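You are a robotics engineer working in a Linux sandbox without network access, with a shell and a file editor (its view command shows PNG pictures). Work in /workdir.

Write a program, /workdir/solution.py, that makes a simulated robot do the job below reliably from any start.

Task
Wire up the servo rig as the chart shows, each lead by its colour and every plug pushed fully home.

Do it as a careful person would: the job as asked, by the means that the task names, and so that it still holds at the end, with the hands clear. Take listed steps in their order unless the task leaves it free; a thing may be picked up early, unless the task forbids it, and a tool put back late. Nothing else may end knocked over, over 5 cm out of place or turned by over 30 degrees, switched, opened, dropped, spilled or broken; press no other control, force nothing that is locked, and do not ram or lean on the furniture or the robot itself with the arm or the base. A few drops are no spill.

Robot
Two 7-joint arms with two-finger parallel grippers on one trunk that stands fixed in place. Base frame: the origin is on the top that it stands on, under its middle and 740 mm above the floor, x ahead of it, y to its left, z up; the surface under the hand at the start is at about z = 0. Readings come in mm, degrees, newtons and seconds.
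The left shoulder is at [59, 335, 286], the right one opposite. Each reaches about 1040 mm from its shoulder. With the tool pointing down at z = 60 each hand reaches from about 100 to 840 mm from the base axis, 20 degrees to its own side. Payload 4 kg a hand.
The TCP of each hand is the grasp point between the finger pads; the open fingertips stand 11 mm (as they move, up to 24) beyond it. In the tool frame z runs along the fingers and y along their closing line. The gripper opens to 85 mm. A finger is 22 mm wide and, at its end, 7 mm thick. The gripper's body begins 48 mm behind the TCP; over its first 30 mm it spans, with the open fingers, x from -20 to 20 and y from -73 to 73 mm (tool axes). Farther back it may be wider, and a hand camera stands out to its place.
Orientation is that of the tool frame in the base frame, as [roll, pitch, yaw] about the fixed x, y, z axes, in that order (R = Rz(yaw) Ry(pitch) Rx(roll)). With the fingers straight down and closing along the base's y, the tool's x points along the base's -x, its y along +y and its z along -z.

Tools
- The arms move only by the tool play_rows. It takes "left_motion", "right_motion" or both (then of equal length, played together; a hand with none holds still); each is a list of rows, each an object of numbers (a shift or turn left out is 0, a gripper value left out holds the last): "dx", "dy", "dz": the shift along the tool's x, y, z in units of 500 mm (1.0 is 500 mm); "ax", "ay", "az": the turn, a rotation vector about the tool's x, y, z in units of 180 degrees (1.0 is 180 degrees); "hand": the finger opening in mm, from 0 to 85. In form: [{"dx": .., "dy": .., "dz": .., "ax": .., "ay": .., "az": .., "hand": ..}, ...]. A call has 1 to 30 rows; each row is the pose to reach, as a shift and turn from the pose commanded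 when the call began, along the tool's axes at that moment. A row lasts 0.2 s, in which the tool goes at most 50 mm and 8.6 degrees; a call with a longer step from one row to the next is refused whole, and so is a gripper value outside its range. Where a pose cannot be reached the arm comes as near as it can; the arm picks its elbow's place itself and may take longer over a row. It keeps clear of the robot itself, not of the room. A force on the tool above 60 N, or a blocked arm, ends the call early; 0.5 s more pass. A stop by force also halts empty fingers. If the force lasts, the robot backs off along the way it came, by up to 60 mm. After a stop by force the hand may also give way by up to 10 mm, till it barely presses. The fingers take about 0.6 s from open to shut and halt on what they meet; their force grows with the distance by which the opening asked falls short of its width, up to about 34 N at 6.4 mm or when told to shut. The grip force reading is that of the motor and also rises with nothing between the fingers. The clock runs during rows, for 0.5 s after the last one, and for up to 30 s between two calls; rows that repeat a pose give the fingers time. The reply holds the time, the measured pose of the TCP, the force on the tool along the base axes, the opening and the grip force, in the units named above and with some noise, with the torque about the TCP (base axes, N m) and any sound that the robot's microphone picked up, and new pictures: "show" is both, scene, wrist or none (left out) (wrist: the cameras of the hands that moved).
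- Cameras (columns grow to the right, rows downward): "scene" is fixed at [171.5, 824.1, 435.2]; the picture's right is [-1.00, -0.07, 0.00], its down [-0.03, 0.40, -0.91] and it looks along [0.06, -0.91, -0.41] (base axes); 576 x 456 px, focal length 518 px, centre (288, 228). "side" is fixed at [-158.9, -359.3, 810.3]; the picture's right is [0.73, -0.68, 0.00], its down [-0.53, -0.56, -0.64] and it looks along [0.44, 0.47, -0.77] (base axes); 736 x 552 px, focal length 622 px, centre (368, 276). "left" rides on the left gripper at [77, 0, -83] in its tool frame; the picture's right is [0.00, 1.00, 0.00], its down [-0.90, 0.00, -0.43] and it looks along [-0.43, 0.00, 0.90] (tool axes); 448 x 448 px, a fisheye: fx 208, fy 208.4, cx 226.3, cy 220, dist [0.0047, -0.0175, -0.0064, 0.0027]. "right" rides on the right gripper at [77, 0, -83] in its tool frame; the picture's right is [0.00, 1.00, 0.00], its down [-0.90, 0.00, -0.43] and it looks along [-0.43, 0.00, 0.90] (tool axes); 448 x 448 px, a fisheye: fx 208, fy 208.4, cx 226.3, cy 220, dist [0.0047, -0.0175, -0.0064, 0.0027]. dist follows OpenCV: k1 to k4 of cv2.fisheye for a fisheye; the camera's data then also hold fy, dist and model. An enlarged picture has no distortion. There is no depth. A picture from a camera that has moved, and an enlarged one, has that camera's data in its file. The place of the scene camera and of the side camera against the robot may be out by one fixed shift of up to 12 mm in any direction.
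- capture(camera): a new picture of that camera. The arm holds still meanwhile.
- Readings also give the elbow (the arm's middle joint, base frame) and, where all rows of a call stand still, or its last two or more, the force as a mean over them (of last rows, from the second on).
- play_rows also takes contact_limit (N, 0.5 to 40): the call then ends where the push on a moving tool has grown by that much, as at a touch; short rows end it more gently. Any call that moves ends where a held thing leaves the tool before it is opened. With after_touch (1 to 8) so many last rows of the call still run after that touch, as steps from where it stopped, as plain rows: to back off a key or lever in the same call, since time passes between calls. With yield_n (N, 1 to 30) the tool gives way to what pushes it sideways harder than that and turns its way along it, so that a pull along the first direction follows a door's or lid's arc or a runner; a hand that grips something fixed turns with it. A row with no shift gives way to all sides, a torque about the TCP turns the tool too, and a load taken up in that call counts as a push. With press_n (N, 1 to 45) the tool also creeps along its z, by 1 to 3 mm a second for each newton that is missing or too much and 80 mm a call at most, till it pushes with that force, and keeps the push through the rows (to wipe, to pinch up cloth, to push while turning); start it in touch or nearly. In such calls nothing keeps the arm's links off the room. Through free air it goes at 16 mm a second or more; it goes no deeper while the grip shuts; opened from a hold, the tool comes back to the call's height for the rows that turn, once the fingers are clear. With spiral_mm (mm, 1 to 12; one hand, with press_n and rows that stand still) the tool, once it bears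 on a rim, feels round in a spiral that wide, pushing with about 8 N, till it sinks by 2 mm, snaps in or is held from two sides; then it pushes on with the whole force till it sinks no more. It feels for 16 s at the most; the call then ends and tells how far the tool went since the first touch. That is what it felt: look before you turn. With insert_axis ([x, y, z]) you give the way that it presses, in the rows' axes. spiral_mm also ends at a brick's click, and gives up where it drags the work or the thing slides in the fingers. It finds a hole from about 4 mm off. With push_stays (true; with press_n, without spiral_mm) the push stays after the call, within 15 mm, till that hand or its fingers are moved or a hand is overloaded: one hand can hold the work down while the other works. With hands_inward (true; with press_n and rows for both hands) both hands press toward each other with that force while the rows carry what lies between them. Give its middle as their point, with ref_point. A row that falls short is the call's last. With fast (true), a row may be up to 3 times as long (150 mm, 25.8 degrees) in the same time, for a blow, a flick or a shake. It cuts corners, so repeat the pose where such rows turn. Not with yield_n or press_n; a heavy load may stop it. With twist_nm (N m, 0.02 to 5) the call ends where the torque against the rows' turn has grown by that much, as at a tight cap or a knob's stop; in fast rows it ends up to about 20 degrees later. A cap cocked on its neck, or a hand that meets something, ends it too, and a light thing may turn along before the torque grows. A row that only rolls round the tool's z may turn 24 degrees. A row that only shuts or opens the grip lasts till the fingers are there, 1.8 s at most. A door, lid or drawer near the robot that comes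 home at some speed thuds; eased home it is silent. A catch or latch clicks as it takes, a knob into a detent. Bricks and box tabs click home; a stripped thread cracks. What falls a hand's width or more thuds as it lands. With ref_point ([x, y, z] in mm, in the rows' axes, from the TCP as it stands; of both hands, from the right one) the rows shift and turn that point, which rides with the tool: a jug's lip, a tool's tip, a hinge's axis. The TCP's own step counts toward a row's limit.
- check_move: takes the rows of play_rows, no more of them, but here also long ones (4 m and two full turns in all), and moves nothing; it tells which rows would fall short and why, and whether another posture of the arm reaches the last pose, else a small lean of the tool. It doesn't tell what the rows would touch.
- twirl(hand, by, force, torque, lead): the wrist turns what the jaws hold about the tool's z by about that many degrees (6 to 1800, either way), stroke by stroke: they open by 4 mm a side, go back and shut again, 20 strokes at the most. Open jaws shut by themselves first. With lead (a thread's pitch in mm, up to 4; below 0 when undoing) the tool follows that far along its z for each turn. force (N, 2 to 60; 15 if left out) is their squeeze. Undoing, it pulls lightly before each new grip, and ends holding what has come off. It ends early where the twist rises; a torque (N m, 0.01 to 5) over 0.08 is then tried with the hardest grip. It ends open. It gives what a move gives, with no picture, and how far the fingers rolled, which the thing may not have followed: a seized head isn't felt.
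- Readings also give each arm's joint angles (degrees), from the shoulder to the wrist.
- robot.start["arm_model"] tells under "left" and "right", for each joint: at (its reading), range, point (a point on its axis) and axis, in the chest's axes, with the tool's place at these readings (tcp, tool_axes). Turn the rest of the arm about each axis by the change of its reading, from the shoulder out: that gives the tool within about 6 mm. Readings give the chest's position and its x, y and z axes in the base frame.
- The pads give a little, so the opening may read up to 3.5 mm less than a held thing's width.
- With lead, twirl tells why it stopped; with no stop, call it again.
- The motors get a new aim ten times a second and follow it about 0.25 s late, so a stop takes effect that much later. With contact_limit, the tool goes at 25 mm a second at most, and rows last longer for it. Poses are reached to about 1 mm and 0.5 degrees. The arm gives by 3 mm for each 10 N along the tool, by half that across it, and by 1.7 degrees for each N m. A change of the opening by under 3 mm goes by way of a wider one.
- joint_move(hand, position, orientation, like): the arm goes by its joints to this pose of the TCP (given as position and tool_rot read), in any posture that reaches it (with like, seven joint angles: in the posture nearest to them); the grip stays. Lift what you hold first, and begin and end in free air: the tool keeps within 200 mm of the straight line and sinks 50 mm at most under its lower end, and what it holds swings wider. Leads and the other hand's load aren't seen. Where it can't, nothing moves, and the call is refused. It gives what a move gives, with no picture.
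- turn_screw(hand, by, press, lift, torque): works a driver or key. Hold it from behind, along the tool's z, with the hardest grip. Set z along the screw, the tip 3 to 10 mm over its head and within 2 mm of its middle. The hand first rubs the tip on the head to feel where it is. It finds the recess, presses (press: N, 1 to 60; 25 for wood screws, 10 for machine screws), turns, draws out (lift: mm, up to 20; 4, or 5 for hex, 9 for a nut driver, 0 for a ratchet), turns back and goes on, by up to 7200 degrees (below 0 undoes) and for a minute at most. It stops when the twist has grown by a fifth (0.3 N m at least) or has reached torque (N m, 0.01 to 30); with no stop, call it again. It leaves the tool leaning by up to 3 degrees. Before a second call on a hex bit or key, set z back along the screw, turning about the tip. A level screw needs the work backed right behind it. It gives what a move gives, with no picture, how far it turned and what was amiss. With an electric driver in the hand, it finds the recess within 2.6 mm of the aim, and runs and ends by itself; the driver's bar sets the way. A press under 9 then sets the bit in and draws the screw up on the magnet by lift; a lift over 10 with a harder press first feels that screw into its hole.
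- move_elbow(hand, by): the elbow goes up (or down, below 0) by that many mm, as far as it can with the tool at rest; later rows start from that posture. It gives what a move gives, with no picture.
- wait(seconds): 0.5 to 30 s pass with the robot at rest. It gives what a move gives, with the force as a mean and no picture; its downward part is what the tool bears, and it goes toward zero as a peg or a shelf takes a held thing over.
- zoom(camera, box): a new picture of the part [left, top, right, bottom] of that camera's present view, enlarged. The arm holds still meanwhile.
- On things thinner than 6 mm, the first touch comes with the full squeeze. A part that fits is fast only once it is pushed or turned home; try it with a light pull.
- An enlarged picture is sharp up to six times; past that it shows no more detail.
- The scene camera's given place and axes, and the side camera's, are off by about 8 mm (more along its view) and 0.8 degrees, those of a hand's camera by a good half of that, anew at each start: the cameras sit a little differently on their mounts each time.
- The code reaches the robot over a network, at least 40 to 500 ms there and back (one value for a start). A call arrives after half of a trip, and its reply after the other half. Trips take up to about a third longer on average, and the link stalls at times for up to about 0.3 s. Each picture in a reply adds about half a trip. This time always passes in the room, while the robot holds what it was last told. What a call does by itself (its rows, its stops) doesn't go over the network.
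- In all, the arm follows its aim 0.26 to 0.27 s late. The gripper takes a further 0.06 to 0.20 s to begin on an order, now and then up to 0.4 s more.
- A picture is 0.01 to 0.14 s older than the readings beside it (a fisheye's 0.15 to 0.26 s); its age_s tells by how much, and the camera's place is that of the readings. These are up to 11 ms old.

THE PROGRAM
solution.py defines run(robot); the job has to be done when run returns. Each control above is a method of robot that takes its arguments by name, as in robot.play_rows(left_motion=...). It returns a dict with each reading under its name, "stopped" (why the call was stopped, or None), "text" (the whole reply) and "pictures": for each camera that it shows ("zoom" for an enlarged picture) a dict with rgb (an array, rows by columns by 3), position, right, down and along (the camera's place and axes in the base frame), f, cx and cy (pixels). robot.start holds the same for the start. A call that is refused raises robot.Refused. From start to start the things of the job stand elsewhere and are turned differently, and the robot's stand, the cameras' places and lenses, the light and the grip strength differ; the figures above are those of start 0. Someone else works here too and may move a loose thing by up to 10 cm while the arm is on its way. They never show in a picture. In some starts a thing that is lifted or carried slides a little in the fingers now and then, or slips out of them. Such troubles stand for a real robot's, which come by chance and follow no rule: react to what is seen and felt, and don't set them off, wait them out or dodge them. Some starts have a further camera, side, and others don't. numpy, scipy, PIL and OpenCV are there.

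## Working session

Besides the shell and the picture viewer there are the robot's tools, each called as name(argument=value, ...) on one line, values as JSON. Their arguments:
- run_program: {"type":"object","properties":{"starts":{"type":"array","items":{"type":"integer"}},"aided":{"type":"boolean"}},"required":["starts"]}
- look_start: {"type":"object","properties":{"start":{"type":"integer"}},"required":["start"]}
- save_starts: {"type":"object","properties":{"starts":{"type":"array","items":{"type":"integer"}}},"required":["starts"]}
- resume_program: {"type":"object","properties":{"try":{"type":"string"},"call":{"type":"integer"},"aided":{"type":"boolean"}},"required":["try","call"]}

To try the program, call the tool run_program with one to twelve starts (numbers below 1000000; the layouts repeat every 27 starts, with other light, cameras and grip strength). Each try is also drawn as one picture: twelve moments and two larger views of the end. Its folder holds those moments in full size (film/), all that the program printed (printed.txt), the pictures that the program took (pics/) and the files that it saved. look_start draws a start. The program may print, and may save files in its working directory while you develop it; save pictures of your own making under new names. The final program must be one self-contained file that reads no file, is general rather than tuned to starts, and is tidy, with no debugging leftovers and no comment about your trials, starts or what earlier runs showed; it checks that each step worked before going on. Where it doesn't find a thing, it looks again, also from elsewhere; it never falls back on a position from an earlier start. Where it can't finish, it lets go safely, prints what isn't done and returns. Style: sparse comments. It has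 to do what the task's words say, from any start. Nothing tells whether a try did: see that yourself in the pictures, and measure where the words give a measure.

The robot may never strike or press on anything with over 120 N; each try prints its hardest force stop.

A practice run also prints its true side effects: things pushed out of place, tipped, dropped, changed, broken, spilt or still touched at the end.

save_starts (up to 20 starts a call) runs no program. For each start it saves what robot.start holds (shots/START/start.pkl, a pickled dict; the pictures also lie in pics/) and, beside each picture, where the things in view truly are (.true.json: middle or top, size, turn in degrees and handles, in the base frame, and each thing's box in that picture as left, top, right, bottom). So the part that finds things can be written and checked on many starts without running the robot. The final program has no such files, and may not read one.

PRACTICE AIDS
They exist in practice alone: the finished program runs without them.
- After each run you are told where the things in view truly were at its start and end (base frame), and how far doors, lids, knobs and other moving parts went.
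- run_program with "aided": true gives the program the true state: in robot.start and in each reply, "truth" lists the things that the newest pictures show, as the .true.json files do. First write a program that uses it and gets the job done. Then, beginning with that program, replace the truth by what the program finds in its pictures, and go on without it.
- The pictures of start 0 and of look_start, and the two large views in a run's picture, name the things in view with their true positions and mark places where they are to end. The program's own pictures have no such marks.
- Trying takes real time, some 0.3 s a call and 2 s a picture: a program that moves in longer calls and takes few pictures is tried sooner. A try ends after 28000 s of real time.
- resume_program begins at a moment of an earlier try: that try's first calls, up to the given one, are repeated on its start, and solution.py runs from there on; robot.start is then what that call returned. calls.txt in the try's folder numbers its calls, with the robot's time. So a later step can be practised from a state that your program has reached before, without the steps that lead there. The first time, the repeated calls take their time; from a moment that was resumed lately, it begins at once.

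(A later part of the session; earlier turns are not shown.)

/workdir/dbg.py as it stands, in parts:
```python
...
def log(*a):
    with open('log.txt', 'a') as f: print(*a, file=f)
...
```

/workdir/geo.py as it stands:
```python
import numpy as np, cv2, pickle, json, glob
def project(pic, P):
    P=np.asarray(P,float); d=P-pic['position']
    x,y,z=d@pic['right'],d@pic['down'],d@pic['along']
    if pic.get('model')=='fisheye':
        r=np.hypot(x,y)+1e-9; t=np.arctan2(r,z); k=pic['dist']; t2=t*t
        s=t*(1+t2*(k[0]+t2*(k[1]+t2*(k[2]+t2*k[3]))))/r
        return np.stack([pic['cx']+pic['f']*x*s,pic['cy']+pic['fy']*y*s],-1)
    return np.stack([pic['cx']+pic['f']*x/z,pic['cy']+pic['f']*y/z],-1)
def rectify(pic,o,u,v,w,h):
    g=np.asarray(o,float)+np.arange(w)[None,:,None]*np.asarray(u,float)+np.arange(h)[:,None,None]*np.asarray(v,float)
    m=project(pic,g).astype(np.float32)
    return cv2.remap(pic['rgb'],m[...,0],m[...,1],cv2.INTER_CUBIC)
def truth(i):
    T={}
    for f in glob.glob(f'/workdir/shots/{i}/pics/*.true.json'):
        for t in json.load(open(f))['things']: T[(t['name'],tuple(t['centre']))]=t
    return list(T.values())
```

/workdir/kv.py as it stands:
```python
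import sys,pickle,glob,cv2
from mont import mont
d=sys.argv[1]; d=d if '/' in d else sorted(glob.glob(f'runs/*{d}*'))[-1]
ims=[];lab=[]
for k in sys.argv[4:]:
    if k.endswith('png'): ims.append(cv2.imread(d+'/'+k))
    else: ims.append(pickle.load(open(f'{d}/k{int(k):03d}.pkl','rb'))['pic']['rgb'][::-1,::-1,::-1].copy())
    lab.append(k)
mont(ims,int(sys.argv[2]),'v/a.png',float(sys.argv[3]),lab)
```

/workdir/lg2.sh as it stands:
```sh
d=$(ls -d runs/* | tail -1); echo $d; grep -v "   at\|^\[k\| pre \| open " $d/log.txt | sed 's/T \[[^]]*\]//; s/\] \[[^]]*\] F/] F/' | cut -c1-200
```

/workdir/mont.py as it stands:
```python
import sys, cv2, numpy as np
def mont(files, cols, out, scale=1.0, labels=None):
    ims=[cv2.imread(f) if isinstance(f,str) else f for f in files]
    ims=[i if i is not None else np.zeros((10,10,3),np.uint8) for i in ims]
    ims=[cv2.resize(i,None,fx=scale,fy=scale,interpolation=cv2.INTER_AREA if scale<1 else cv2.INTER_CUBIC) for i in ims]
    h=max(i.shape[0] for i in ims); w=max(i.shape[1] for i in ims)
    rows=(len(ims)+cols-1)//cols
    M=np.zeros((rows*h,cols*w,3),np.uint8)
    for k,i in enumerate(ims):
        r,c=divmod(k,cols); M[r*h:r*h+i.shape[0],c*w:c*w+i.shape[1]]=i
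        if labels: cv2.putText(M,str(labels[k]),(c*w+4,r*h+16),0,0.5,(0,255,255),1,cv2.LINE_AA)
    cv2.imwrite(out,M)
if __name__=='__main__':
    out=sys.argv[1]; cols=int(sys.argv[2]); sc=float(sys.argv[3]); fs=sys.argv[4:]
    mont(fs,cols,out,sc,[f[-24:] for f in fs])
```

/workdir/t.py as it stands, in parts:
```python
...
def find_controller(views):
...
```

```bash
cd /workdir; sh lg2.sh | grep "HELD\|name\|push\|spiral"; python kv.py 015_start0 4 1 3 4 6 7 9 10 12; python - <<'E'
import cv2,pickle
a=cv2.imread('/workdir/v/a.png'); a[448:,1344:]=pickle.load(open('/workdir/runs/012_start0/'+sorted(__import__('os').listdir('/workdir/runs/012_start0'))[-5],'rb'))['pic']['rgb'][::-1,::-1,::-1]; cv2.imwrite('/workdir/v/a.png',a)
E
```

```text
{'name': 'green plug', 'centre': [236.0, 877.0, 11.0], 'size': [14.0, 14.0, 51.0], 'yaw': 14.0, 'tilt': 67, 'foot_top_z': [-5.0, 27.0]}
 HELD green 67 -> 83 [-3.19  0.13 16.69]
 push [374.8 350.3  48.8] F [-1.1  0.1 -0.7]  14.1 33.7 
 spiral [376.7 350.7  50.8] F [-2.2  0.6 -0.7]  14.1 33.9 {'the left tool went since the first touch': [1.9, 0.7, 1.9]}
{'name': 'green plug', 'centre': [335.0, 884.0, 7.0], 'size': [14.0, 14.0, 51.0], 'yaw': -168.0, 'tilt': 90, 'foot_top_z': [0.0, 14.0]}
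 HELD green 90 -> 89 [-5.63  0.29 16.98]
 push [378.4  -4.6  47.9] F [-0.4 -0.4 -0.6]  14.2 34.4 {'heard': 'snap'}
{'name': 'red plug', 'centre': [56.0, 990.0, 7.0], 'size': [14.0, 14.0, 46.0], 'yaw': 26.0, 'tilt': 90, 'foot_top_z': [0.0, 14.0]}
 HELD red 90 -> 89 [-1.21 -0.12 18.39]
 push [379.5 240.2  48.6] F [-1.7 -0.4  3.2]  14.0 33.6 {'heard': 'snap'}
{'name': 'red plug', 'centre': [130.0, 662.0, 10.0], 'size': [14.0, 14.0, 46.0], 'yaw': 15.0, 'tilt': 75, 'foot_top_z': [-2.0, 23.0]}
 HELD red 75 -> 89 [-2.58 -0.24 16.99]
 push [379.  130.2  47.5] F [-1.8 -0.3  0.5]  14.0 31.5 {'heard': 'snap'}
```

View /workdir/v/a.png

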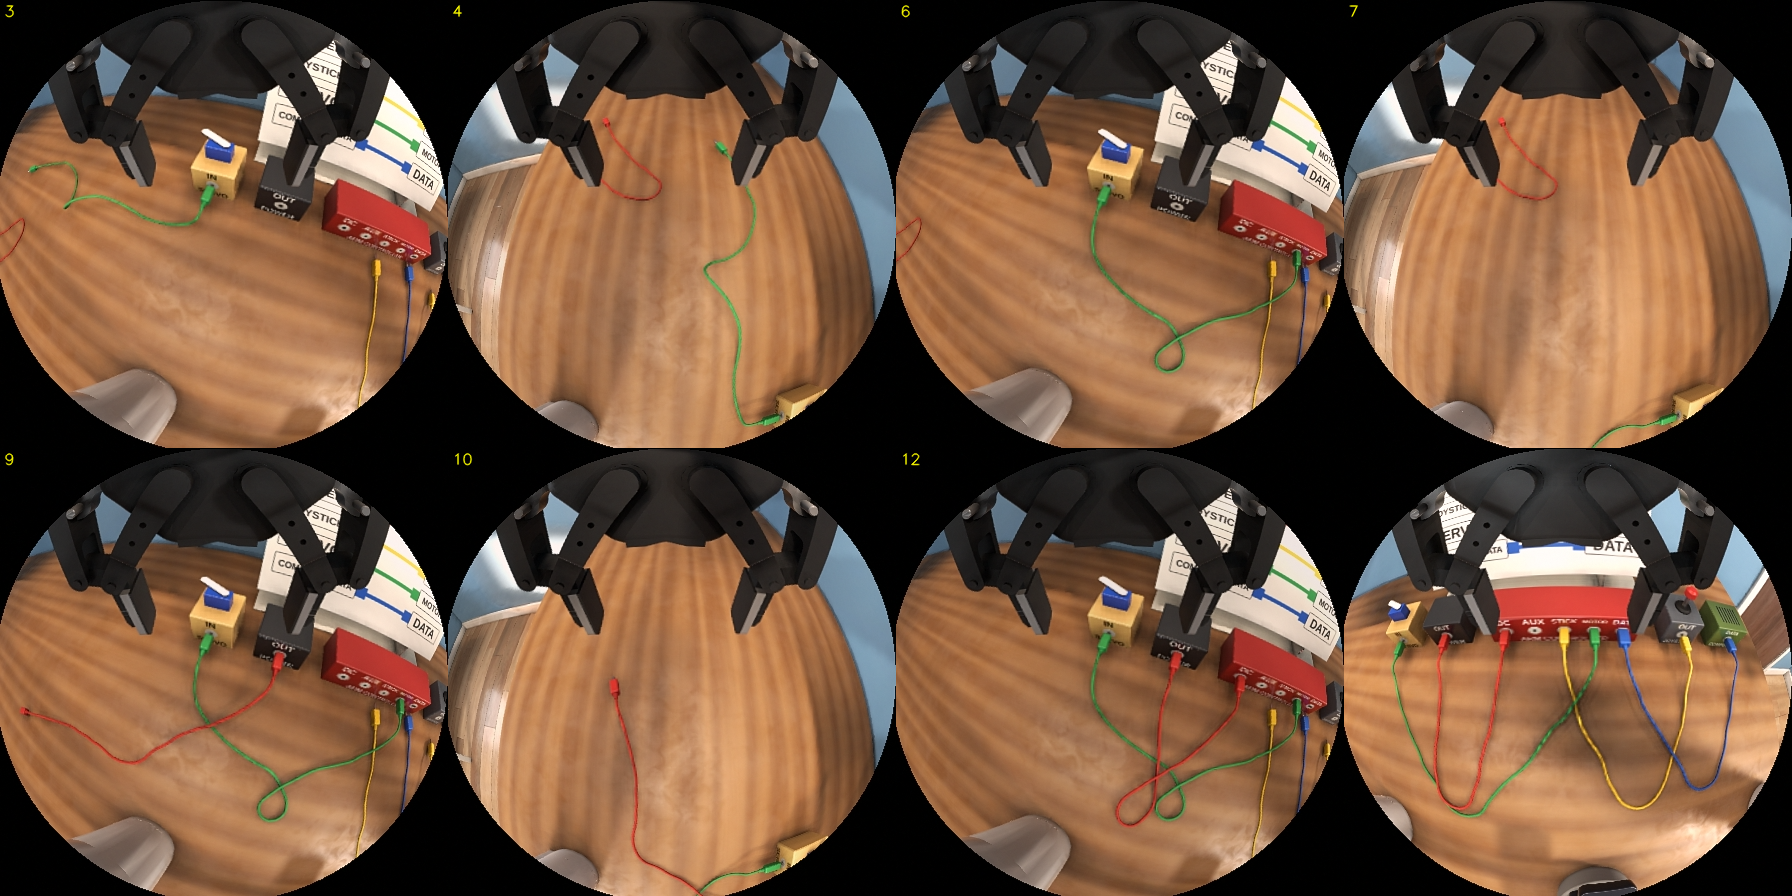

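```bash
cd /workdir; cat > fk.py <<'E'
import pickle,numpy as np
from scipy.spatial.transform import Rotation as Rot
np.set_printoptions(precision=0,suppress=True,linewidth=200)
def fk(S,h,q):
    M=S['arm_model'][h]; J=M['joints'] if 'joints' in M else M
    R=np.eye(3); t=np.zeros(3); pts=[]
    for j,a in zip(J,q):
        p=np.array(j['point']); ax=np.array(j['axis'])
        pts.append(R@p+t)
        Rj=Rot.from_rotvec(ax/np.linalg.norm(ax)*(a-j['at']),degrees=True).as_matrix()
        t=t+R@(p-Rj@p); R=R@Rj
    pts.append(R@np.array(M['tcp'])+t)
    return np.array(pts)+[0,0,285.8]
if __name__=='__main__':
  for i in range(40):
    S=pickle.load(open(f'shots/{i}/start.pkl','rb'))
    if i==0: print(S['arm_model']['left'].keys(), S.keys())
    print(i,*[f"{np.array(S[h+'_position'])} {np.array(S[h+'_joint angles'])}" for h in('left','right')], list(S['pictures']))
E
python fk.py | cut -c1-175 | sed 's/\. / /g; s/  */ /g'
```

```text
dict_keys(['at', 'range', 'point', 'axis', 'slides', 'tcp', 'tool_axes']) dict_keys(['stopped', 'text', 'clock', 'left_position', 'left_tool_rot', 'left_ft_force', 'left_ft_to
0 [417 194 343.] [-10 13 -39 88 8 82 151.] [364 -93 356.] [ 25 11 -15 86 3 84 139.] ['scene', 'right', 'left', 'side']
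1 [510 276 301.] [-34 40 -77 81 39 89 139.] [ 444 -120 273.] [ 5 23 -34 88 13 73 139.] ['scene', 'right', 'left', 'side']
2 [385 252 319.] [ -8 5 -23 100 2 76 164.] [ 440 -133 310.] [ 0 21 -39 85 13 79 140.] ['scene', 'right', 'left', 'side']
3 [385 252 369.] [130 -39 68 94 36 101 120.] [ 426 -173 319.] [ -5 16 -37 89 10 78 147.] ['scene', 'right', 'left', 'side']
4 [411 205 358.] [-32 21 -73 86 20 87 139.] [ 426 -173 348.] [-15 19 -53 84 15 84 142.] ['scene', 'right', 'left', 'side']
5 [425 177 341.] [ -1 14 -31 86 7 82 150.] [ 473 -267 306.] [-36 33 -75 87 32 84 141.] ['scene', 'right', 'left', 'side']
6 [473 268 336.] [-37 35 -81 82 34 91 138.] [ 438 -139 273.] [ 0 22 -37 91 14 72 140.] ['scene', 'right', 'left', 'side']
7 [406 216 320.] [-36 24 -78 94 24 82 136.] [451 -91 312.] [ 17 22 -22 79 8 80 141.] ['scene', 'right', 'left', 'side']
8 [450 306 299.] [129 -45 80 96 44 93 130.] [ 426 -174 356.] [-11 16 -45 83 12 85 145.] ['scene', 'right', 'left', 'side']
9 [450 93 272.] [ 13 25 -28 85 12 73 138.] [ 428 -335 357.] [119 -35 80 91 34 95 142.] ['scene', 'right', 'left', 'side']
10 [439 136 337.] [ 0 20 -39 81 12 83 141.] [ 428 -167 297.] [ -9 19 -45 91 14 75 142.] ['scene', 'right', 'left', 'side']
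11 [405 218 294.] [-37 27 -80 98 27 78 132.] [367 -84 339.] [ 24 12 -19 87 4 81 137.] ['scene', 'right', 'left', 'side']
12 [539 66 306.] [ 16 36 -27 59 16 88 141.] [ 439 -320 313.] [124 -41 81 96 40 92 135.] ['scene', 'right', 'left', 'side']
13 [403 222 350.] [-36 18 -72 90 17 84 144.] [ 434 -152 308.] [ -3 19 -40 88 12 78 143.] ['scene', 'right', 'left', 'side']
14 [479 257 323.] [-24 23 -50 83 18 82 154.] [ 437 -142 319.] [ -3 20 -42 85 14 80 141.] ['scene', 'right', 'left', 'side']
15 [446 110 275.] [ 5 24 -37 87 15 74 137.] [ 430 -332 307.] [121 -41 80 98 40 91 136.] ['scene', 'right', 'left', 'side']
16 [401 225 302.] [ -6 9 -27 98 4 73 158.] [ 433 -153 350.] [ -3 18 -39 82 11 85 144.] ['scene', 'right', 'left', 'side']
17 [383 254 363.] [124 -30 75 95 29 93 131.] [ 431 -160 277.] [ -4 20 -38 93 13 72 143.] ['scene', 'right', 'left', 'side']
18 [418 191 338.] [-24 19 -61 88 17 83 142.] [367 -85 357.] [ 24 12 -18 85 4 84 138.] ['scene', 'right', 'left', 'side']
19 [478 258 268.] [-17 22 -38 91 14 71 157.] [ 441 -132 347.] [ 2 20 -37 79 12 85 141.] ['scene', 'right', 'left', 'side']
20 [496 222 279.] [-17 28 -48 85 21 76 147.] [ 434 -153 323.] [ -2 18 -38 86 11 80 144.] ['scene', 'right', 'left', 'side']
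21 [436 145 267.] [ -6 23 -45 92 17 72 137.] [ 502 -209 297.] [-21 33 -62 81 29 83 140.] ['scene', 'right', 'left', 'side']
22 [403 221 286.] [-14 12 -38 100 8 71 154.] [368 -79 332.] [ 27 13 -15 88 3 80 137.] ['scene', 'right', 'left', 'side']
23 [430 163 270.] [ -6 20 -42 94 14 71 142.] [ 402 -224 362.] [-40 21 -80 88 21 88 140.] ['scene', 'right', 'left', 'side']
24 [509 278 292.] [-30 33 -62 82 29 82 148.] [ 437 -144 287.] [ -1 21 -38 90 13 74 141.] ['scene', 'right', 'left', 'side']
25 [444 120 319.] [ 8 20 -30 82 10 80 142.] [ 446 -310 341.] [126 -35 85 90 35 92 140.] ['scene', 'right', 'left', 'side']
26 [441 131 277.] [ 2 22 -37 89 14 73 139.] [ 514 -306 272.] [-37 41 -75 85 39 84 142.] ['scene', 'right', 'left', 'side']
27 [405 217 313.] [-34 20 -70 95 19 78 142.] [ 438 -140 287.] [ 1 21 -36 89 12 74 141.] ['scene', 'right', 'left', 'side']
28 [521 268 281.] [-28 35 -62 81 31 82 146.] [367 -83 330.] [ 27 12 -15 89 3 79 138.] ['scene', 'right', 'left', 'side']
29 [476 262 273.] [-17 21 -37 91 14 72 158.] [ 443 -122 285.] [ 3 23 -36 87 14 75 139.] ['scene', 'right', 'left', 'side']
30 [494 226 268.] [-17 28 -47 87 21 74 148.] [ 506 -198 289.] [-16 32 -55 80 26 81 141.] ['scene', 'right', 'left', 'side']
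31 [404 220 288.] [-33 19 -66 99 18 74 142.] [ 449 -100 318.] [ 13 22 -27 79 10 81 141.] ['scene', 'right', 'left', 'side']
32 [430 164 339.] [ 4 15 -27 85 7 82 149.] [ 404 -220 369.] [-39 26 -86 87 26 91 134.] ['scene', 'right', 'left', 'side']
33 [449 306 284.] [-41 23 -62 95 21 75 154.] [ 448 -102 281.] [ 9 24 -31 85 13 75 138.] ['scene', 'right', 'left', 'side']
34 [418 192 262.] [-10 17 -40 99 12 68 147.] [365 -92 367.] [ 24 11 -17 84 3 86 139.] ['scene', 'right', 'left', 'side']
35 [412 204 358.] [ -3 10 -28 87 5 84 155.] [368 -77 351.] [ 26 13 -17 84 4 83 137.] ['scene', 'right', 'left', 'side']
36 [540 59 286.] [ 18 37 -23 61 14 84 142.] [ 448 -308 366.] [-47 29 -82 83 29 93 147.] ['scene', 'right', 'left', 'side']
37 [426 173 263.] [-12 21 -48 96 16 70 140.] [ 426 -174 359.] [-11 16 -46 83 12 86 145.] ['scene', 'right', 'left', 'side']
38 [396 234 334.] [ -7 7 -26 95 3 79 161.] [ 435 -148 296.] [ -3 20 -40 89 13 76 141.] ['scene', 'right', 'left', 'side']
39 [538 77 305.] [ 15 35 -27 61 15 87 142.] [ 492 -343 307.] [-44 33 -72 84 32 85 152.] ['scene', 'right', 'left', 'side']
```

```bash
cd /workdir; python - <<'E'
import pickle,numpy as np
from scipy.spatial.transform import Rotation as Rot
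np.set_printoptions(precision=0,suppress=True,linewidth=200)
S=pickle.load(open('shots/0/start.pkl','rb')); M=S['arm_model']['left']; print(M['range'])
def fk(q):
    R=np.eye(3); t=np.zeros(3); pts=[]
    for at,p,ax,a in zip(M['at'],M['point'],M['axis'],q):
        p=np.array(p); ax=np.array(ax); pts.append(R@p+t)
        Rj=Rot.from_rotvec(ax/np.linalg.norm(ax)*(a-at),degrees=True).as_matrix()
        t=t+R@(p-Rj@p); R=R@Rj
    pts.append(R@np.array(M['tcp'])+t)
    return np.array(pts)+[0,0,285.8]
for q0 in ([51,-76,88,77,76,95,111],[130,-39,68,94,36,101,120],[175,-46,90,114,48,73,77],[-67,44,9,76,-7,60,160]):
    print(q0)
    for t in np.linspace(0,1,7):
        P=fk(np.array(q0)*(1-t)+t*np.array([-58,18,0,127,0,35,163])); print('  ',P[3],P[5],P[7])
E
grep -h "stow" runs/008*/log.txt; grep -n joint_move runs/011_start0/calls.txt | head -5 | cut -c1-200; sed -n 1,6p runs/008_start8/calls.txt | cut -c1-200
```

```text
[[-175.0, 175.0], [-126.0, 126.0], [-175.0, 175.0], [2.0, 145.0], [-175.0, 175.0], [-117.0, 117.0], [-175.0, 175.0]]
[51, -76, 88, 77, 76, 95, 111]
   [-187.  653.  394.] [ 10. 896. 427.] [ 14. 893. 118.]
   [-239.  535.  499.] [-56. 772. 595.] [  1. 873. 308.]
   [-220.  412.  589.] [-23. 634. 693.] [ 42. 801. 441.]
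   [-140.  325.  656.] [ 76. 547. 708.] [129. 732. 466.]
   [-30. 301. 696.] [178. 533. 650.] [207. 692. 386.]
   [ 71. 346. 706.] [231. 563. 545.] [235. 656. 249.]
   [124. 443. 686.] [225. 593. 428.] [226. 592. 119.]
[130, -39, 68, 94, 36, 101, 120]
   [234. 523. 616.] [385. 254. 677.] [381. 255. 368.]
   [ 99. 529. 655.] [324. 314. 696.] [372. 310. 390.]
   [ 13. 462. 683.] [298. 328. 681.] [370. 353. 381.]
   [  5. 378. 700.] [312. 352. 637.] [372. 408. 339.]
   [ 56. 336. 707.] [329. 417. 573.] [356. 480. 272.]
   [114. 363. 702.] [305. 511. 500.] [304. 551. 193.]
   [124. 443. 686.] [225. 593. 428.] [226. 592. 119.]
[175, -46, 90, 114, 48, 73, 77]
   [358. 344. 583.] [287.  50. 498.] [283.  47. 189.]
   [239. 488. 633.] [322. 192. 565.] [361. 146. 262.]
   [ 90. 498. 670.] [300. 276. 595.] [392. 250. 300.]
   [ 15. 417. 695.] [294. 319. 588.] [395. 348. 296.]
   [ 42. 343. 706.] [313. 381. 550.] [373. 447. 254.]
   [110. 353. 703.] [304. 485. 493.] [314. 538. 188.]
   [124. 443. 686.] [225. 593. 428.] [226. 592. 119.]
[-67, 44, 9, 76, -7, 60, 160]
   [169. 602. 588.] [237. 867. 433.] [237. 870. 123.]
   [167. 577. 609.] [243. 827. 434.] [244. 829. 124.]
   [162. 552. 629.] [246. 784. 434.] [248. 785. 125.]
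   [155. 525. 646.] [247. 739. 434.] [249. 738. 125.]
   [147. 498. 662.] [244. 691. 433.] [245. 691. 124.]
   [137. 471. 675.] [237. 642. 431.] [238. 642. 122.]
   [124. 443. 686.] [225. 593. 428.] [226. 592. 119.]
stow [ 230.  -600.1  139.5] [-60.5  16.4  -2.9 123.6   1.1  40.3 162. ]
stow [229.5 599.9 139.9] [-60.7  16.3  -3.1 123.6   1.3  40.4 161.6]
stow [ 229.6 -600.   139.6] [-60.3  16.1  -2.7 123.9   1.   39.8 162.2]
stow [229.2 599.9 139.6] [-60.1  16.2  -2.2 123.8   0.8  40.1 162.5]
stow [ 229.6 -599.9  139.5] [-62.8  16.4  -5.4 123.7   2.   40.  161.1]
stow [229.8 599.7 139.5] [-61.2  16.2  -3.6 123.9   1.3  39.8 161.6]
stow [ 229.2 -600.1  140. ] [-61.5  16.2  -4.2 123.9   1.9  39.9 160.8]
stow [229.9 599.3 139.9] [-60.6  16.2  -3.2 123.9   1.6  40.  161.2]
2:2 5.7 s joint_move
4:4 9.7 s joint_move
23:23 68.2 s joint_move
44:44 123.1 s joint_move
66:66 172.6 s joint_move
1 1.9 s play_rows
2 4.1 s joint_move
3 5.6 s play_rows
4 13.7 s joint_move
5 16.8 s play_rows
6 19.8 s play_rows
```

```bash
cd /workdir; mkdir -p src; cat > src/a_head.py <<'E'
"""Wires up the servo rig with the two hands and their cameras.

The leads start on the wrong halves of the table. The two that belong on the left are lifted
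clear and laid aside, the other two are wired up, and then the first two are fetched back.
"""
from collections import namedtuple

import cv2
import numpy as np
from scipy import ndimage
from scipy.optimize import least_squares, minimize
from scipy.spatial.transform import Rotation as Rot

# The rig: sockets by their offset along the row from the controller's middle.
SOCKETS = {'SERVO': 310, 'POWER': 200, 'DC': 90, 'AUX': 45, 'STICK': 0, 'MOTOR': -45, 'DATA': -90,
           'JOYSTICK': -200, 'COMPUTER': -315}
SOCKET_Z, RING_RADIUS = 30.0, 10.0

# The chart, with each lead's plug width, pin length, hanging length and range of hue.
Lead = namedtuple('Lead', 'device port width pin hang hue')
LEADS = {'red': Lead('POWER', 'DC', 14, 10, 520, (-40, 45)),
         'yellow': Lead('JOYSTICK', 'STICK', 14, 15, 520, (214, 300)),
         'green': Lead('SERVO', 'MOTOR', 14, 15, 640, (165, 214)),
         'blue': Lead('COMPUTER', 'DATA', 18, 10, 520, (105, 150))}
BODY, THICK = 26.0, 14.0

# The robot.
SIDE = {'left': 1, 'right': -1}
SHOULDER = np.array([60.0, 330.0, 286.0])
UPPER_ARM, FOREARM, HAND = 421.0, 314.0, 309.5
FINGERTIP = 24.4
DOWN = np.diag([-1.0, 1.0, -1.0])
UP = np.array([0.0, 0.0, 1.0])


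class Trouble(Exception):
    """A step did not go as intended."""


def wrap(angle):
    return (angle + 180) % 360 - 180


def heading(yaw):
    return np.array([np.cos(np.radians(yaw)), np.sin(np.radians(yaw))])


def direction(vector):
    return np.degrees(np.arctan2(vector[1], vector[0]))


def tool(yaw=0.0, pitch=0.0, roll=0.0):
    """Tool axes for holding a plug that points along yaw, nose up by pitch."""
    return Rot.from_euler('xyz', [roll, -pitch, yaw], degrees=True).as_matrix() @ DOWN


E
cat > src/b_vis.py <<'E'
class View:
    """A hand camera's picture, with the camera's place corrected by the measured mount error."""

    def __init__(self, pic, mount=(0.0,) * 6):
        self.pic, self.rgb = pic, pic['rgb']
        u, _, vt = np.linalg.svd(np.stack([pic['right'], pic['down'], pic['along']], 1))
        self.eye = np.asarray(pic['position'], float) + u @ vt @ mount[:3]
        self.axes = u @ vt @ Rot.from_rotvec(mount[3:], degrees=True).as_matrix()

    def project(self, points):
        pic = self.pic
        x, y, z = np.moveaxis((np.asarray(points, float) - self.eye) @ self.axes, -1, 0)
        if pic.get('model') == 'fisheye':
            r = np.hypot(x, y) + 1e-9
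            t = np.arctan2(r, z)
            s = t * np.polyval([*pic['dist'][::-1], 1.0], t * t) / r
        else:
            s = 1 / np.maximum(z, 1e-3)
        return np.stack([pic['cx'] - 0.5 + pic['f'] * x * s, pic['cy'] - 0.5 + pic.get('fy', pic['f']) * y * s], -1)

    def sample(self, grid):
        uv = np.clip(self.project(grid), -9, 9999).astype(np.float32)
        return cv2.remap(self.rgb, uv[..., 0], uv[..., 1], cv2.INTER_LINEAR)


def lattice(origin, down, across, rows, columns):
    i, j = np.mgrid[:rows, :columns][..., None]
    return np.asarray(origin, float) + i * np.asarray(down, float) + j * np.asarray(across, float)


def chroma(rgb):
    level = np.log(rgb.astype(np.float32) + 6)
    return level[..., ::2] - level[..., 1:2]


def tints(rgb, wood):
    """For each lead, how far each pixel departs from the table's colour toward the lead's."""
    u, v = np.moveaxis(chroma(rgb) - wood, -1, 0)
    hue = (np.degrees(np.arctan2(v, u)) + 50) % 360 - 50
    strength = {'red': (u + 0.5 * v) / 0.2, 'yellow': -(u + 0.5 * v) / 0.17,
                'green': -(u + 0.5 * v) / 0.28, 'blue': (v - u) / 1.5 / (wood[0] - wood[1])}
    return {colour: np.where((hue > lead.hue[0]) & (hue <= lead.hue[1]) & (rgb.max(-1) > 20), strength[colour], 0)
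            for colour, lead in LEADS.items()}


def block(along, across, step=1.5):
    a, b = (np.linspace(lo, hi, max(2, int((hi - lo) / step) + 1)) for lo, hi in (along, across))
    return np.stack(np.meshgrid(a, b), -1).reshape(-1, 2)


def mirrored(along, across, step=1.5):
    points = block(along, across, step)
    return np.concatenate([points, points * [1, -1]])


def placed(points, at, yaw):
    """Points given along and across a plug, on the table. Takes arrays of poses too."""
    a, b = np.moveaxis(points, -1, 0)
    c, s = (f(np.radians(yaw))[..., None] for f in (np.cos, np.sin))
    return np.asarray(at, float)[..., None, :] + np.stack([a * c - b * s, a * s + b * c], -1)


Plug = namedtuple('Plug', 'at yaw score')


class Plan:
    """A picture redrawn as a map of the table, with one layer for each lead."""

    def __init__(self, view, rig, centre, reach, scale):
        self.view, self.scale, self.origin = view, scale, np.asarray(centre[:2], float) - reach
        n = int(2 * reach / scale)
        self.grid = lattice([*self.origin, THICK / 2], [scale, 0, 0], [0, scale, 0], n, n)
        self.rgb = cv2.GaussianBlur(view.sample(self.grid), (0, 0), 0.7)
        self.seen = (rig.on_table(self.grid) & (self.rgb.max(-1) > 12)
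                     & (np.linalg.norm(self.grid[..., :2] - centre[:2], axis=-1) < 1.25 * reach))
        warm = self.seen & (self.rgb[..., 0] > 1.15 * self.rgb[..., 2])
        if warm.mean() < 0.05:
            raise Trouble('the table is not in view')
        self.wood = np.median(chroma(self.rgb[warm]), 0)
        self.layers = {}
        for colour, tint in tints(self.rgb, self.wood).items():
            tint = (tint * self.seen).astype(np.float32)
            k = int(9 / scale) | 1
            full = np.maximum(cv2.dilate(tint, np.ones((k, k), np.uint8)), 1.6)
            self.layers[colour] = np.clip(tint / full * 2.5 - 0.75, 0, 1)

    def read(self, layer, points):
        index = (np.moveaxis(points, -1, 0).T - self.origin).T / self.scale
        return ndimage.map_coordinates(layer, index, order=1)

    def points(self, colour):
        return self.grid[self.layers[colour] > 0.5][:, :2]

    def likeness(self, colour, at, yaw):
        layer, half = self.layers[colour], LEADS[colour].width / 2

        def mean(points):
            return self.read(layer, placed(points, at, yaw)).mean(-1)
        body = mean(block((-12, 12), (1.5 - half, half - 1.5), 2))
        tail = mean(block((-30, -16), (-1, 1), 2))
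        around = mean(np.concatenate([mirrored((-13, 13), (half + 2, half + 4), 2), mirrored((-23, -17), (5, half), 2)]))
        ahead = mean(block((16, 24), (1 - half, half - 1), 2))
        return body + 0.3 * tail - 0.5 * around - 0.5 * ahead - 0.3

    def plugs(self, colour):
        depth = cv2.distanceTransform((self.layers[colour] > 0.5).astype(np.uint8), cv2.DIST_L2, 5) * self.scale
        skip = max(1, round(1.4 / self.scale))
        seeds = self.grid[::skip, ::skip][depth[::skip, ::skip] > 4.5][:1500, :2]
        if not len(seeds):
            return []
        yaws = np.arange(-180, 180, 12.0)
        scores = np.stack([self.likeness(colour, seeds, yaw) for yaw in yaws], 1)
        found = []
        while scores.max() > 0.35:
            i, k = np.unravel_index(scores.argmax(), scores.shape)
            start = np.r_[seeds[i], yaws[k]]
            fit = minimize(lambda p: -self.likeness(colour, p[:2], p[2]), start, method='Nelder-Mead',
                           options={'initial_simplex': start + np.diag([2, 2, 8, 0])[:, :3], 'xatol': 0.1})
            found.append(Plug(fit.x[:2], wrap(fit.x[2]), -fit.fun))
            scores[np.linalg.norm(seeds - fit.x[:2], axis=1) < 13] = 0
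        return [plug for plug in found if plug.score > 0.5]


E
cat > tv.py <<'E'
import sys,pickle,time
exec(open('src/a_head.py').read()+open('src/b_vis.py').read())
from geo import truth
from mont import mont
class Rig:
    def __init__(s,f,m): s.front,s.middle=f,m
    def on_table(s,g): return (g[...,0]>-100)&(g[...,1]>s.middle-450)&((g[...,0]<s.front-9)|(g[...,1]>s.middle+420))&(g[...,0]<600)
COL={'red':(0,0,255),'green':(0,255,0),'blue':(255,0,0),'yellow':(0,255,255)}
def draw(P,found=None):
    im=P.rgb[...,::-1].copy(); m=np.zeros_like(im,np.float32)+40*P.seen[...,None]
    for c,l in P.layers.items(): m+=l[...,None]*COL[c]
    m=m.clip(0,255).astype(np.uint8)
    for c,F in (found or {}).items():
        for p in F:
            a=((p.at-P.origin)/P.scale)[::-1]; b=((p.at+25*heading(p.yaw)-P.origin)/P.scale)[::-1]
            cv2.line(m,tuple(a.round().astype(int)),tuple(b.round().astype(int)),(255,255,255),1)
    return im[::-1,::-1].copy(),m[::-1,::-1].copy()
if __name__=='__main__':
  import core_old as C
  ims=[];lab=[];errs=[];sc=[]
  for i in range(40):
    S=pickle.load(open(f'shots/{i}/start.pkl','rb'))
    f,m=C.find_controller([C.View(S['pictures'][h]) for h in SIDE]); f=min((395,445),key=lambda v:abs(v-f)); rig=Rig(f,m)
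    T=[t for t in truth(i) if 'plug' in t['name']]
    for h in SIDE:
        v=View(S['pictures'][h]); t0=time.time(); P=Plan(v,rig,v.eye,330,1.4); F={c:P.plugs(c) for c in LEADS}
        bad=''
        for c in LEADS:
            for p in F[c]:
                t=min([t for t in T if c in t['name']],key=lambda t:np.linalg.norm(t['centre'][:2]-p.at))
                e=np.linalg.norm(t['centre'][:2]-p.at); ey=wrap(p.yaw-t['yaw']-90); sc.append(p.score)
                if e>20 or abs(ey)>15: bad+=f' F{c[0]}{e:.0f}/{ey:.0f}/{p.score:.2f}'
            for t in T:
                if c in t['name'] and np.linalg.norm(t['centre'][:2]-v.eye[:2])<300 and not any(np.linalg.norm(t['centre'][:2]-p.at)<20 for p in F[c]): bad+=f' M{c[0]}'
        if bad: print(i,h,bad,round(time.time()-t0,1)); ims+=draw(P,F); lab+=[f'{i}{h}{bad}','']
  print(np.percentile(sc,[0,1,5,50,100]))
  if ims: mont(ims[:16],4,'v/a.png',1,lab)
E
python tv.py
```

```text
Still running in the background as job /tmp/bash_jobs.1000/62d71230d445 (pid 2709).
```

```bash
cat /tmp/bash_jobs.1000/62d71230d445/stdout /tmp/bash_jobs.1000/62d71230d445/stderr | tail; kill -INT -- -$(cat /tmp/bash_jobs.1000/62d71230d445/pid); sleep 2; kill -- -$(cat /tmp/bash_jobs.1000/62d71230d445/pid); top -bn1 | head -12
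```

```text
top - 04:40:40 up  1:45,  0 users,  load average: 1.00, 0.89, 0.51
Tasks: 72 total, 1 running, 70 sleep, 0 d-sleep, 0 stopped, 1 zombie
%Cpu(s):  0.0 us,  2.3 sy,  0.0 ni, 95.3 id,  0.0 wa,  0.0 hi,  0.0 si,  2.3 st 
MiB Mem :   3987.2 total,   3612.9 free,    355.6 used,    240.1 buff/cache     
MiB Swap:      0.0 total,      0.0 free,      0.0 used.   3631.6 avail Mem 

  PID USER      PR  NI    VIRT    RES    SHR S  %CPU  %MEM     TIME+ COMMAND
    1 root      10 -10   65428  13096  10140 S   0.0   0.3   0:18.98 process_a+
    2 root      20   0       0      0      0 S   0.0   0.0   0:00.00 kthreadd
    3 root      20   0       0      0      0 S   0.0   0.0   0:00.00 pool_work+
    4 root       0 -20       0      0      0 I   0.0   0.0   0:00.00 kworker/R+
    5 root       0 -20       0      0      0 I   0.0   0.0   0:00.00 kworker/R+
bash: kill: (-2709) - No such process
```

```bash
cd /workdir; python - <<'E'
s=open('src/b_vis.py').read()
s=s.replace("""            found.append(Plug(fit.x[:2], wrap(fit.x[2]), -fit.fun))
            scores[np.linalg.norm(seeds - fit.x[:2], axis=1) < 13] = 0
        return [plug for plug in found if plug.score > 0.5]
""","""            if -fit.fun > 0.5 and all(np.linalg.norm(plug.at - fit.x[:2]) > 11 for plug in found):
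                found.append(Plug(fit.x[:2], wrap(fit.x[2]), -fit.fun))
            scores[np.linalg.norm(seeds - seeds[i], axis=1) < 11] = 0
        return found
""")
open('src/b_vis.py','w').write(s)
E
timeout 300 python -u tv.py
```

```text
0 left  Fr17/166/0.68 Fr18/164/0.63 Fy23/161/0.53 Fy24/-166/0.54 Fy255/152/0.58 1.4
0 right  Fy159/-174/0.72 Fy166/175/0.71 Fy19/-166/0.50 Fy17/-164/0.50 3.6
1 left  Fr17/170/0.71 Fr11/25/0.62 Fy258/164/0.67 Fy19/156/0.52 Fy190/170/0.54 Fy93/-18/0.50 Fy240/25/0.54 Fy118/180/0.52 Fg13/164/0.54 Fb13/155/0.55 Fb14/155/0.53 2.7
1 right  Fr13/-161/0.55 Fr17/-159/0.56 Fy50/-179/0.86 Fy43/-178/0.86 Fy23/-158/0.51 Fy8/-27/0.57 2.1
2 left  Fr21/-165/0.55 Fr20/-163/0.55 Fy12/163/0.54 Fy12/163/0.52 1.0
2 right  Fr188/173/0.65 Fr248/-180/0.59 Fy42/179/0.82 Fy50/179/0.72 Fy23/-162/0.52 1.1
3 left  Fy252/160/0.61 Fy92/-169/0.61 Fy129/16/0.58 Fy251/-144/0.57 Fy17/159/0.54 Fy22/164/0.52 Fy73/-5/0.53 Fy85/172/0.56 Fg5/179/0.67 Fb7/-178/0.59 1.1
3 right  Fr13/-158/0.52 Fr16/-160/0.51 Fy68/175/0.79 Fy76/-172/0.72 Fy27/178/0.67 Fy42/-170/0.54 1.1
4 left  Fr85/-175/0.64 Fy17/161/0.54 Fy18/163/0.53 1.0
4 right  Fy24/179/0.75 Fy38/-174/0.72 1.1
5 left  Fr6/166/0.68 Fr43/-173/0.59 Fr26/165/0.54 Fy259/170/0.66 Fy271/143/0.65 Fy260/-169/0.62 Fy274/-124/0.57 Fy25/155/0.51 Fy154/-15/0.51 Fy193/-17/0.52 Fg9/-176/0.66 Fb17/-161/0.54 3.1
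5 right  Fr89/-173/0.60 Fr13/-162/0.55 Fg17/-159/0.53 Fg19/-160/0.51 1.4
6 left  Fr27/-172/0.72 Fr31/-174/0.63 Fr18/160/0.53 Fy268/155/0.58 Fy260/-168/0.57 Fy272/-141/0.55 Fg5/-177/0.62 Fb12/159/0.54 Fb12/158/0.54 3.4
6 right  Fr17/-160/0.52 Fy31/-177/0.65 Fy48/180/0.70 Fy12/-164/0.54 Fy16/-163/0.52 Fb6/-179/0.66 1.8
7 left  Fr86/-179/0.70 Fy258/-165/0.57 Fb15/-158/0.54 Fb16/-159/0.52 2.1
7 right  Fr10/-159/0.54 Fr11/-162/0.52 Fy104/-179/0.74 Fy80/180/0.64 Fy129/174/0.57 Fy23/-164/0.51 Fb19/-157/0.54 1.7
8 left  Fr3/160/0.65 Fr4/160/0.61 Fy257/162/0.60 Fy17/161/0.53 Fy19/-165/0.52 Fy260/-157/0.56 Fb10/-160/0.55 1.4
8 right  Fr11/-161/0.53 Fr12/-159/0.51 Fb12/-179/0.67 Fb8/-174/0.60 0.9
9 left  Fy253/165/0.69 Fy215/-170/0.63 Fy245/-172/0.62 Fy127/-168/0.57 Fy36/-160/0.54 Fy84/169/0.53 Fy18/152/0.51 Fy30/-162/0.51 Fy70/9/0.50 Fy90/-171/0.51 Fy223/18/0.50 Fg15/150/0.57 Fb9/159/0.54 Fb9/158/0.52 3.3
9 right  Fy54/-180/0.84 Fy61/178/0.83 Fy22/-158/0.55 Fy45/163/0.51 Fg13/158/0.58 Fb9/-160/0.64 2.1
10 left  Fr156/174/0.70 Fy32/-6/0.71 Fy257/158/0.63 Fy31/-7/0.65 Fy254/-163/0.56 My My Fg211/22/0.55 Fg189/-160/0.51 2.4
10 right  Fr17/-158/0.51 Fy68/180/0.71 Fy24/-10/0.63 Fy68/-179/0.63 My My 1.0
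11 left  Fr14/169/0.71 Fr17/-174/0.68 Fy18/160/0.55 Fy18/162/0.54 Fg17/167/0.52 Fb11/-158/0.57 Fb12/-158/0.56 1.6
11 right  Fy164/177/0.68 Fy31/-4/0.58 My My 2.4
12 left  Fr17/165/0.62 Fy243/175/0.58 Fy26/158/0.51 Fy28/162/0.53 Fy132/-143/0.50 Fg127/-131/0.92 Fg74/46/0.63 Fg112/33/0.54 3.1
12 right  Fr20/-162/0.52 Fy100/-153/0.67 Fy39/161/0.54 Fy41/165/0.53 Fg133/30/0.67 Fg90/46/0.63 Fg16/-159/0.57 2.4
13 left  Fr11/169/0.69 Fr19/-176/0.69 Fy260/160/0.61 Fy247/-179/0.57 Fy262/-153/0.58 Fy23/162/0.52 Fy21/162/0.51 Fg10/-178/0.70 Fg5/-178/0.67 1.7
13 right  Fy15/178/0.78 Fy12/-169/0.70 Fg306/-162/0.58 1.3
14 left  Fr14/165/0.54 Fr12/165/0.53 Fy23/-167/0.67 Fy258/154/0.56 Fy15/18/0.56 Fb8/156/0.54 1.0
14 right  Fr243/178/0.56 1.4
15 left  Fr15/165/0.59 Fr13/165/0.59 Fy258/151/0.67 Fy247/174/0.62 Fy263/-125/0.55 Fy16/162/0.51 Fy18/158/0.51 Fg9/176/0.74 Fg15/170/0.68 1.9
15 right  Fr13/-161/0.54 Fr12/-162/0.54 Fg12/163/0.52 0.6
16 left  Fy260/155/0.59 Fy19/163/0.51 Fy21/-164/0.51 Fg12/-163/0.53 Fb14/-157/0.53 1.2
16 right  Fr16/-161/0.52 Fy13/-170/0.70 Fy8/-174/0.64 Fb4/-170/0.68 1.5
17 left  Fr15/169/0.66 Fr33/176/0.64 Fy250/164/0.57 Fy227/-172/0.53 Fb10/-160/0.52 2.4
17 right  Fr14/-160/0.53 Fy93/-176/0.81 Fy88/179/0.79 Fy76/165/0.55 Fy22/-159/0.52 Fy44/-169/0.51 Fy48/163/0.50 2.0
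18 left  Fr45/-178/0.69 Fr11/164/0.53 Fy28/162/0.55 Fy27/162/0.53 1.4
18 right  Fy229/-178/0.74 Fy242/-150/0.71 Fy16/160/0.52 Fy15/161/0.51 Fy214/-9/0.52 1.7
19 left  Fr101/-176/0.67 Fr57/9/0.52 Fy250/149/0.62 Fy12/161/0.53 Fy13/158/0.54 Fy235/-38/0.56 Fg11/-176/0.62 Fb5/157/0.57 1.2
19 right  Fr12/-161/0.52 Fr12/-161/0.53 0.8
20 left  Fy253/178/0.62 Fy22/161/0.55 Fy23/156/0.51 1.1
20 right  Fr244/-158/0.57 0.9
21 left  Fr103/175/0.72 Fr69/173/0.50 Fy256/154/0.69 Fy244/178/0.64 Fy249/-169/0.59 Fy133/-168/0.53 Fy263/-132/0.53 Fy14/158/0.52 Fy214/11/0.50 Fg15/173/0.72 Fg12/171/0.70 Fb9/157/0.54 Fb8/156/0.53 2.8
21 right  Fr16/-159/0.54 Fr16/-156/0.51 Fy53/179/0.88 Fy31/179/0.76 Fy14/-151/0.58 Fy12/-155/0.51 Fg17/-161/0.51 Fg17/-160/0.51 1.5
22 left  Fy3/-20/0.63 Fy260/155/0.59 Fg12/-164/0.52 Fb13/-159/0.52 1.6
22 right  Fr20/162/0.52 Fy248/-165/0.73 Fy253/157/0.71 Fy241/-37/0.52 Fy217/165/0.52 Fg18/-162/0.51 Fg17/162/0.50 2.3
23 left  Fr21/163/0.57 Fr18/164/0.55 Fy261/144/0.58 Fy14/161/0.52 Fy261/-138/0.55 My Fg13/174/0.72 Fg13/175/0.71 Fb4/-158/0.55 Fb6/159/0.55 1.5
24 left  Fy261/151/0.69 Fy266/-138/0.60 Fy252/-172/0.58 Fy245/-37/0.61 Fy226/-19/0.56 Fy136/-169/0.51 Fy188/-18/0.52 Fy20/157/0.50 Fy237/173/0.54 Fb11/-161/0.55 2.2
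24 right  Fr17/-165/0.51 0.7
25 left  Fy12/160/0.55 Fg21/-167/0.52 Fg21/-167/0.52 Fb12/159/0.54 1.0
25 right  Fr19/-164/0.54 Fy117/-174/0.77 Fy140/179/0.66 Fy31/-159/0.51 Fy25/-162/0.51 Fy49/162/0.51 Fy47/161/0.50 1.5
26 left  Fy251/148/0.58 Fy23/-168/0.51 Fg13/164/0.51 0.9
26 right  Fr20/-160/0.51 Fr259/-162/0.58 Fr18/-157/0.50 Fg19/-161/0.51 Fg19/-159/0.51 0.6
27 left  Fy254/155/0.62 Fy16/159/0.51 Fy237/-178/0.53 Fg18/166/0.51 Fg20/-163/0.51 1.4
27 right  Fr15/-157/0.52 Fy113/173/0.88 Fy118/-177/0.85 Fy44/-170/0.51 Fy94/-18/0.54 Fy89/16/0.50 Fg12/-157/0.51 Fg12/-161/0.52 1.6
28 left  Fy246/-168/0.62 Fy245/175/0.60 Fy5/155/0.51 Fg24/166/0.58 Fg24/165/0.56 Fb5/156/0.53 Fb4/155/0.55 1.5
28 right  Fr14/-163/0.51 Fy89/176/0.81 Fy80/-174/0.78 Fy22/-162/0.52 Fg16/163/0.51 Fg17/-162/0.51 Fb335/170/0.70 Fb12/159/0.56 Fb344/20/0.51 2.2
29 left  Fr21/171/0.72 Fr18/168/0.55 Fy249/169/0.56 Fy16/162/0.55 Fy15/159/0.54 0.7
29 right  Fy55/-177/0.71 Fy62/-180/0.65 Fy12/-165/0.55 Fb6/159/0.53 0.9
30 left  Fr51/-177/0.65 Fy82/-179/0.64 Fy254/166/0.58 Fy128/-14/0.55 Fy13/159/0.53 Fy242/171/0.55 Fy74/-6/0.57 Fg25/-172/0.60 Fb4/152/0.56 Fb6/154/0.55 1.0
30 right  Fr22/-156/0.52 Fr192/10/0.51 Fy22/176/0.81 Fy22/-165/0.71 Fy52/176/0.61 0.9
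31 left  Fy12/159/0.54 Fy13/163/0.52 Fg17/-163/0.53 Fb8/-158/0.54 0.9
31 right  Fr20/-157/0.51 Fy103/-173/0.74 Fy121/180/0.73 Fy14/-164/0.51 1.3
32 left  Fr25/-175/0.71 Fr29/165/0.60 Fy248/154/0.66 Fy243/-163/0.60 Fy233/-178/0.59 Fy232/-34/0.59 Fy179/-18/0.52 Fg15/-171/0.65 2.3
32 right  Fr21/-159/0.50 Fg21/165/0.56 0.8
33 left  Fy262/149/0.62 Fy236/-176/0.53 Fy245/-178/0.57 Fy266/-111/0.51 Fy187/-18/0.50 Fb7/-158/0.53 1.7
33 right  Fr10/-159/0.52 Fy91/-177/0.72 Fy73/179/0.69 Fy24/-164/0.53 Fy25/-166/0.52 1.6
34 left  Fr110/-178/0.65 Fy18/161/0.53 Fy15/-163/0.50 1.4
34 right  Fy106/178/0.73 Fy24/-163/0.53 Fy22/-164/0.51 1.5
35 left  Fr101/179/0.73 Fr101/180/0.66 Fy253/-165/0.62 Fy257/157/0.60 Fy262/-138/0.55 Fy237/-176/0.55 Fy15/-164/0.52 Fy16/-161/0.51 Fy224/-18/0.51 Fg27/-166/0.51 Fb5/159/0.54 1.9
35 right  Fy28/-172/0.67 1.6
36 left  Fr36/161/0.68 Fy246/-158/0.75 Fy189/-177/0.66 Fy228/20/0.64 Fy104/171/0.61 Fy148/4/0.59 Fy93/-171/0.56 Fy23/145/0.53 Fy67/167/0.51 Fg24/151/0.57 Fb2/154/0.58 Fb3/157/0.53 1.8
36 right  Fr14/-159/0.50 Fy82/-175/0.69 Fy31/-155/0.50 Fy90/-175/0.67 Fb23/-156/0.60 Fb22/-158/0.58 1.5
37 left  Fr117/178/0.70 Fr12/161/0.54 Fy260/156/0.67 Fy251/-171/0.59 Fy19/156/0.51 Fy265/-134/0.55 Fy145/-14/0.50 Fy244/-34/0.58 Fy185/-167/0.51 Fy217/11/0.50 Fb13/-158/0.53 Fb11/155/0.53 2.7
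37 right  Fr17/-158/0.51 Fy61/-176/0.71 Fy61/-174/0.68 Fy15/-164/0.51 Fy14/-164/0.51 1.5
38 left  Fr5/-179/0.50 Fy13/161/0.54 Fy11/162/0.52 Fg11/176/0.71 Fb7/-158/0.56 Fb7/-159/0.57 1.2
38 right  Fr9/-159/0.52 Fr8/-159/0.52 Fy98/-176/0.73 Fy106/176/0.72 Fy21/-165/0.54 Fy20/-161/0.53 1.5
39 left  Fr11/164/0.63 Fy249/178/0.60 Fy19/162/0.55 Fy130/-143/0.55 Fy46/166/0.51 Fy19/154/0.51 Fy226/-156/0.54 Fy63/172/0.50 Fg122/-132/0.88 Fg80/45/0.66 Fg16/166/0.54 Fg14/164/0.51 2.7
39 right  Fr11/-159/0.54 Fr12/-159/0.51 Fy97/-165/0.71 Fy73/-164/0.66 Fg131/30/0.66 Fg89/47/0.63 Fg11/-158/0.59 Fg14/-157/0.58 1.5
[0.500063   0.50196752 0.5089164  0.74077827 0.97396797]
```

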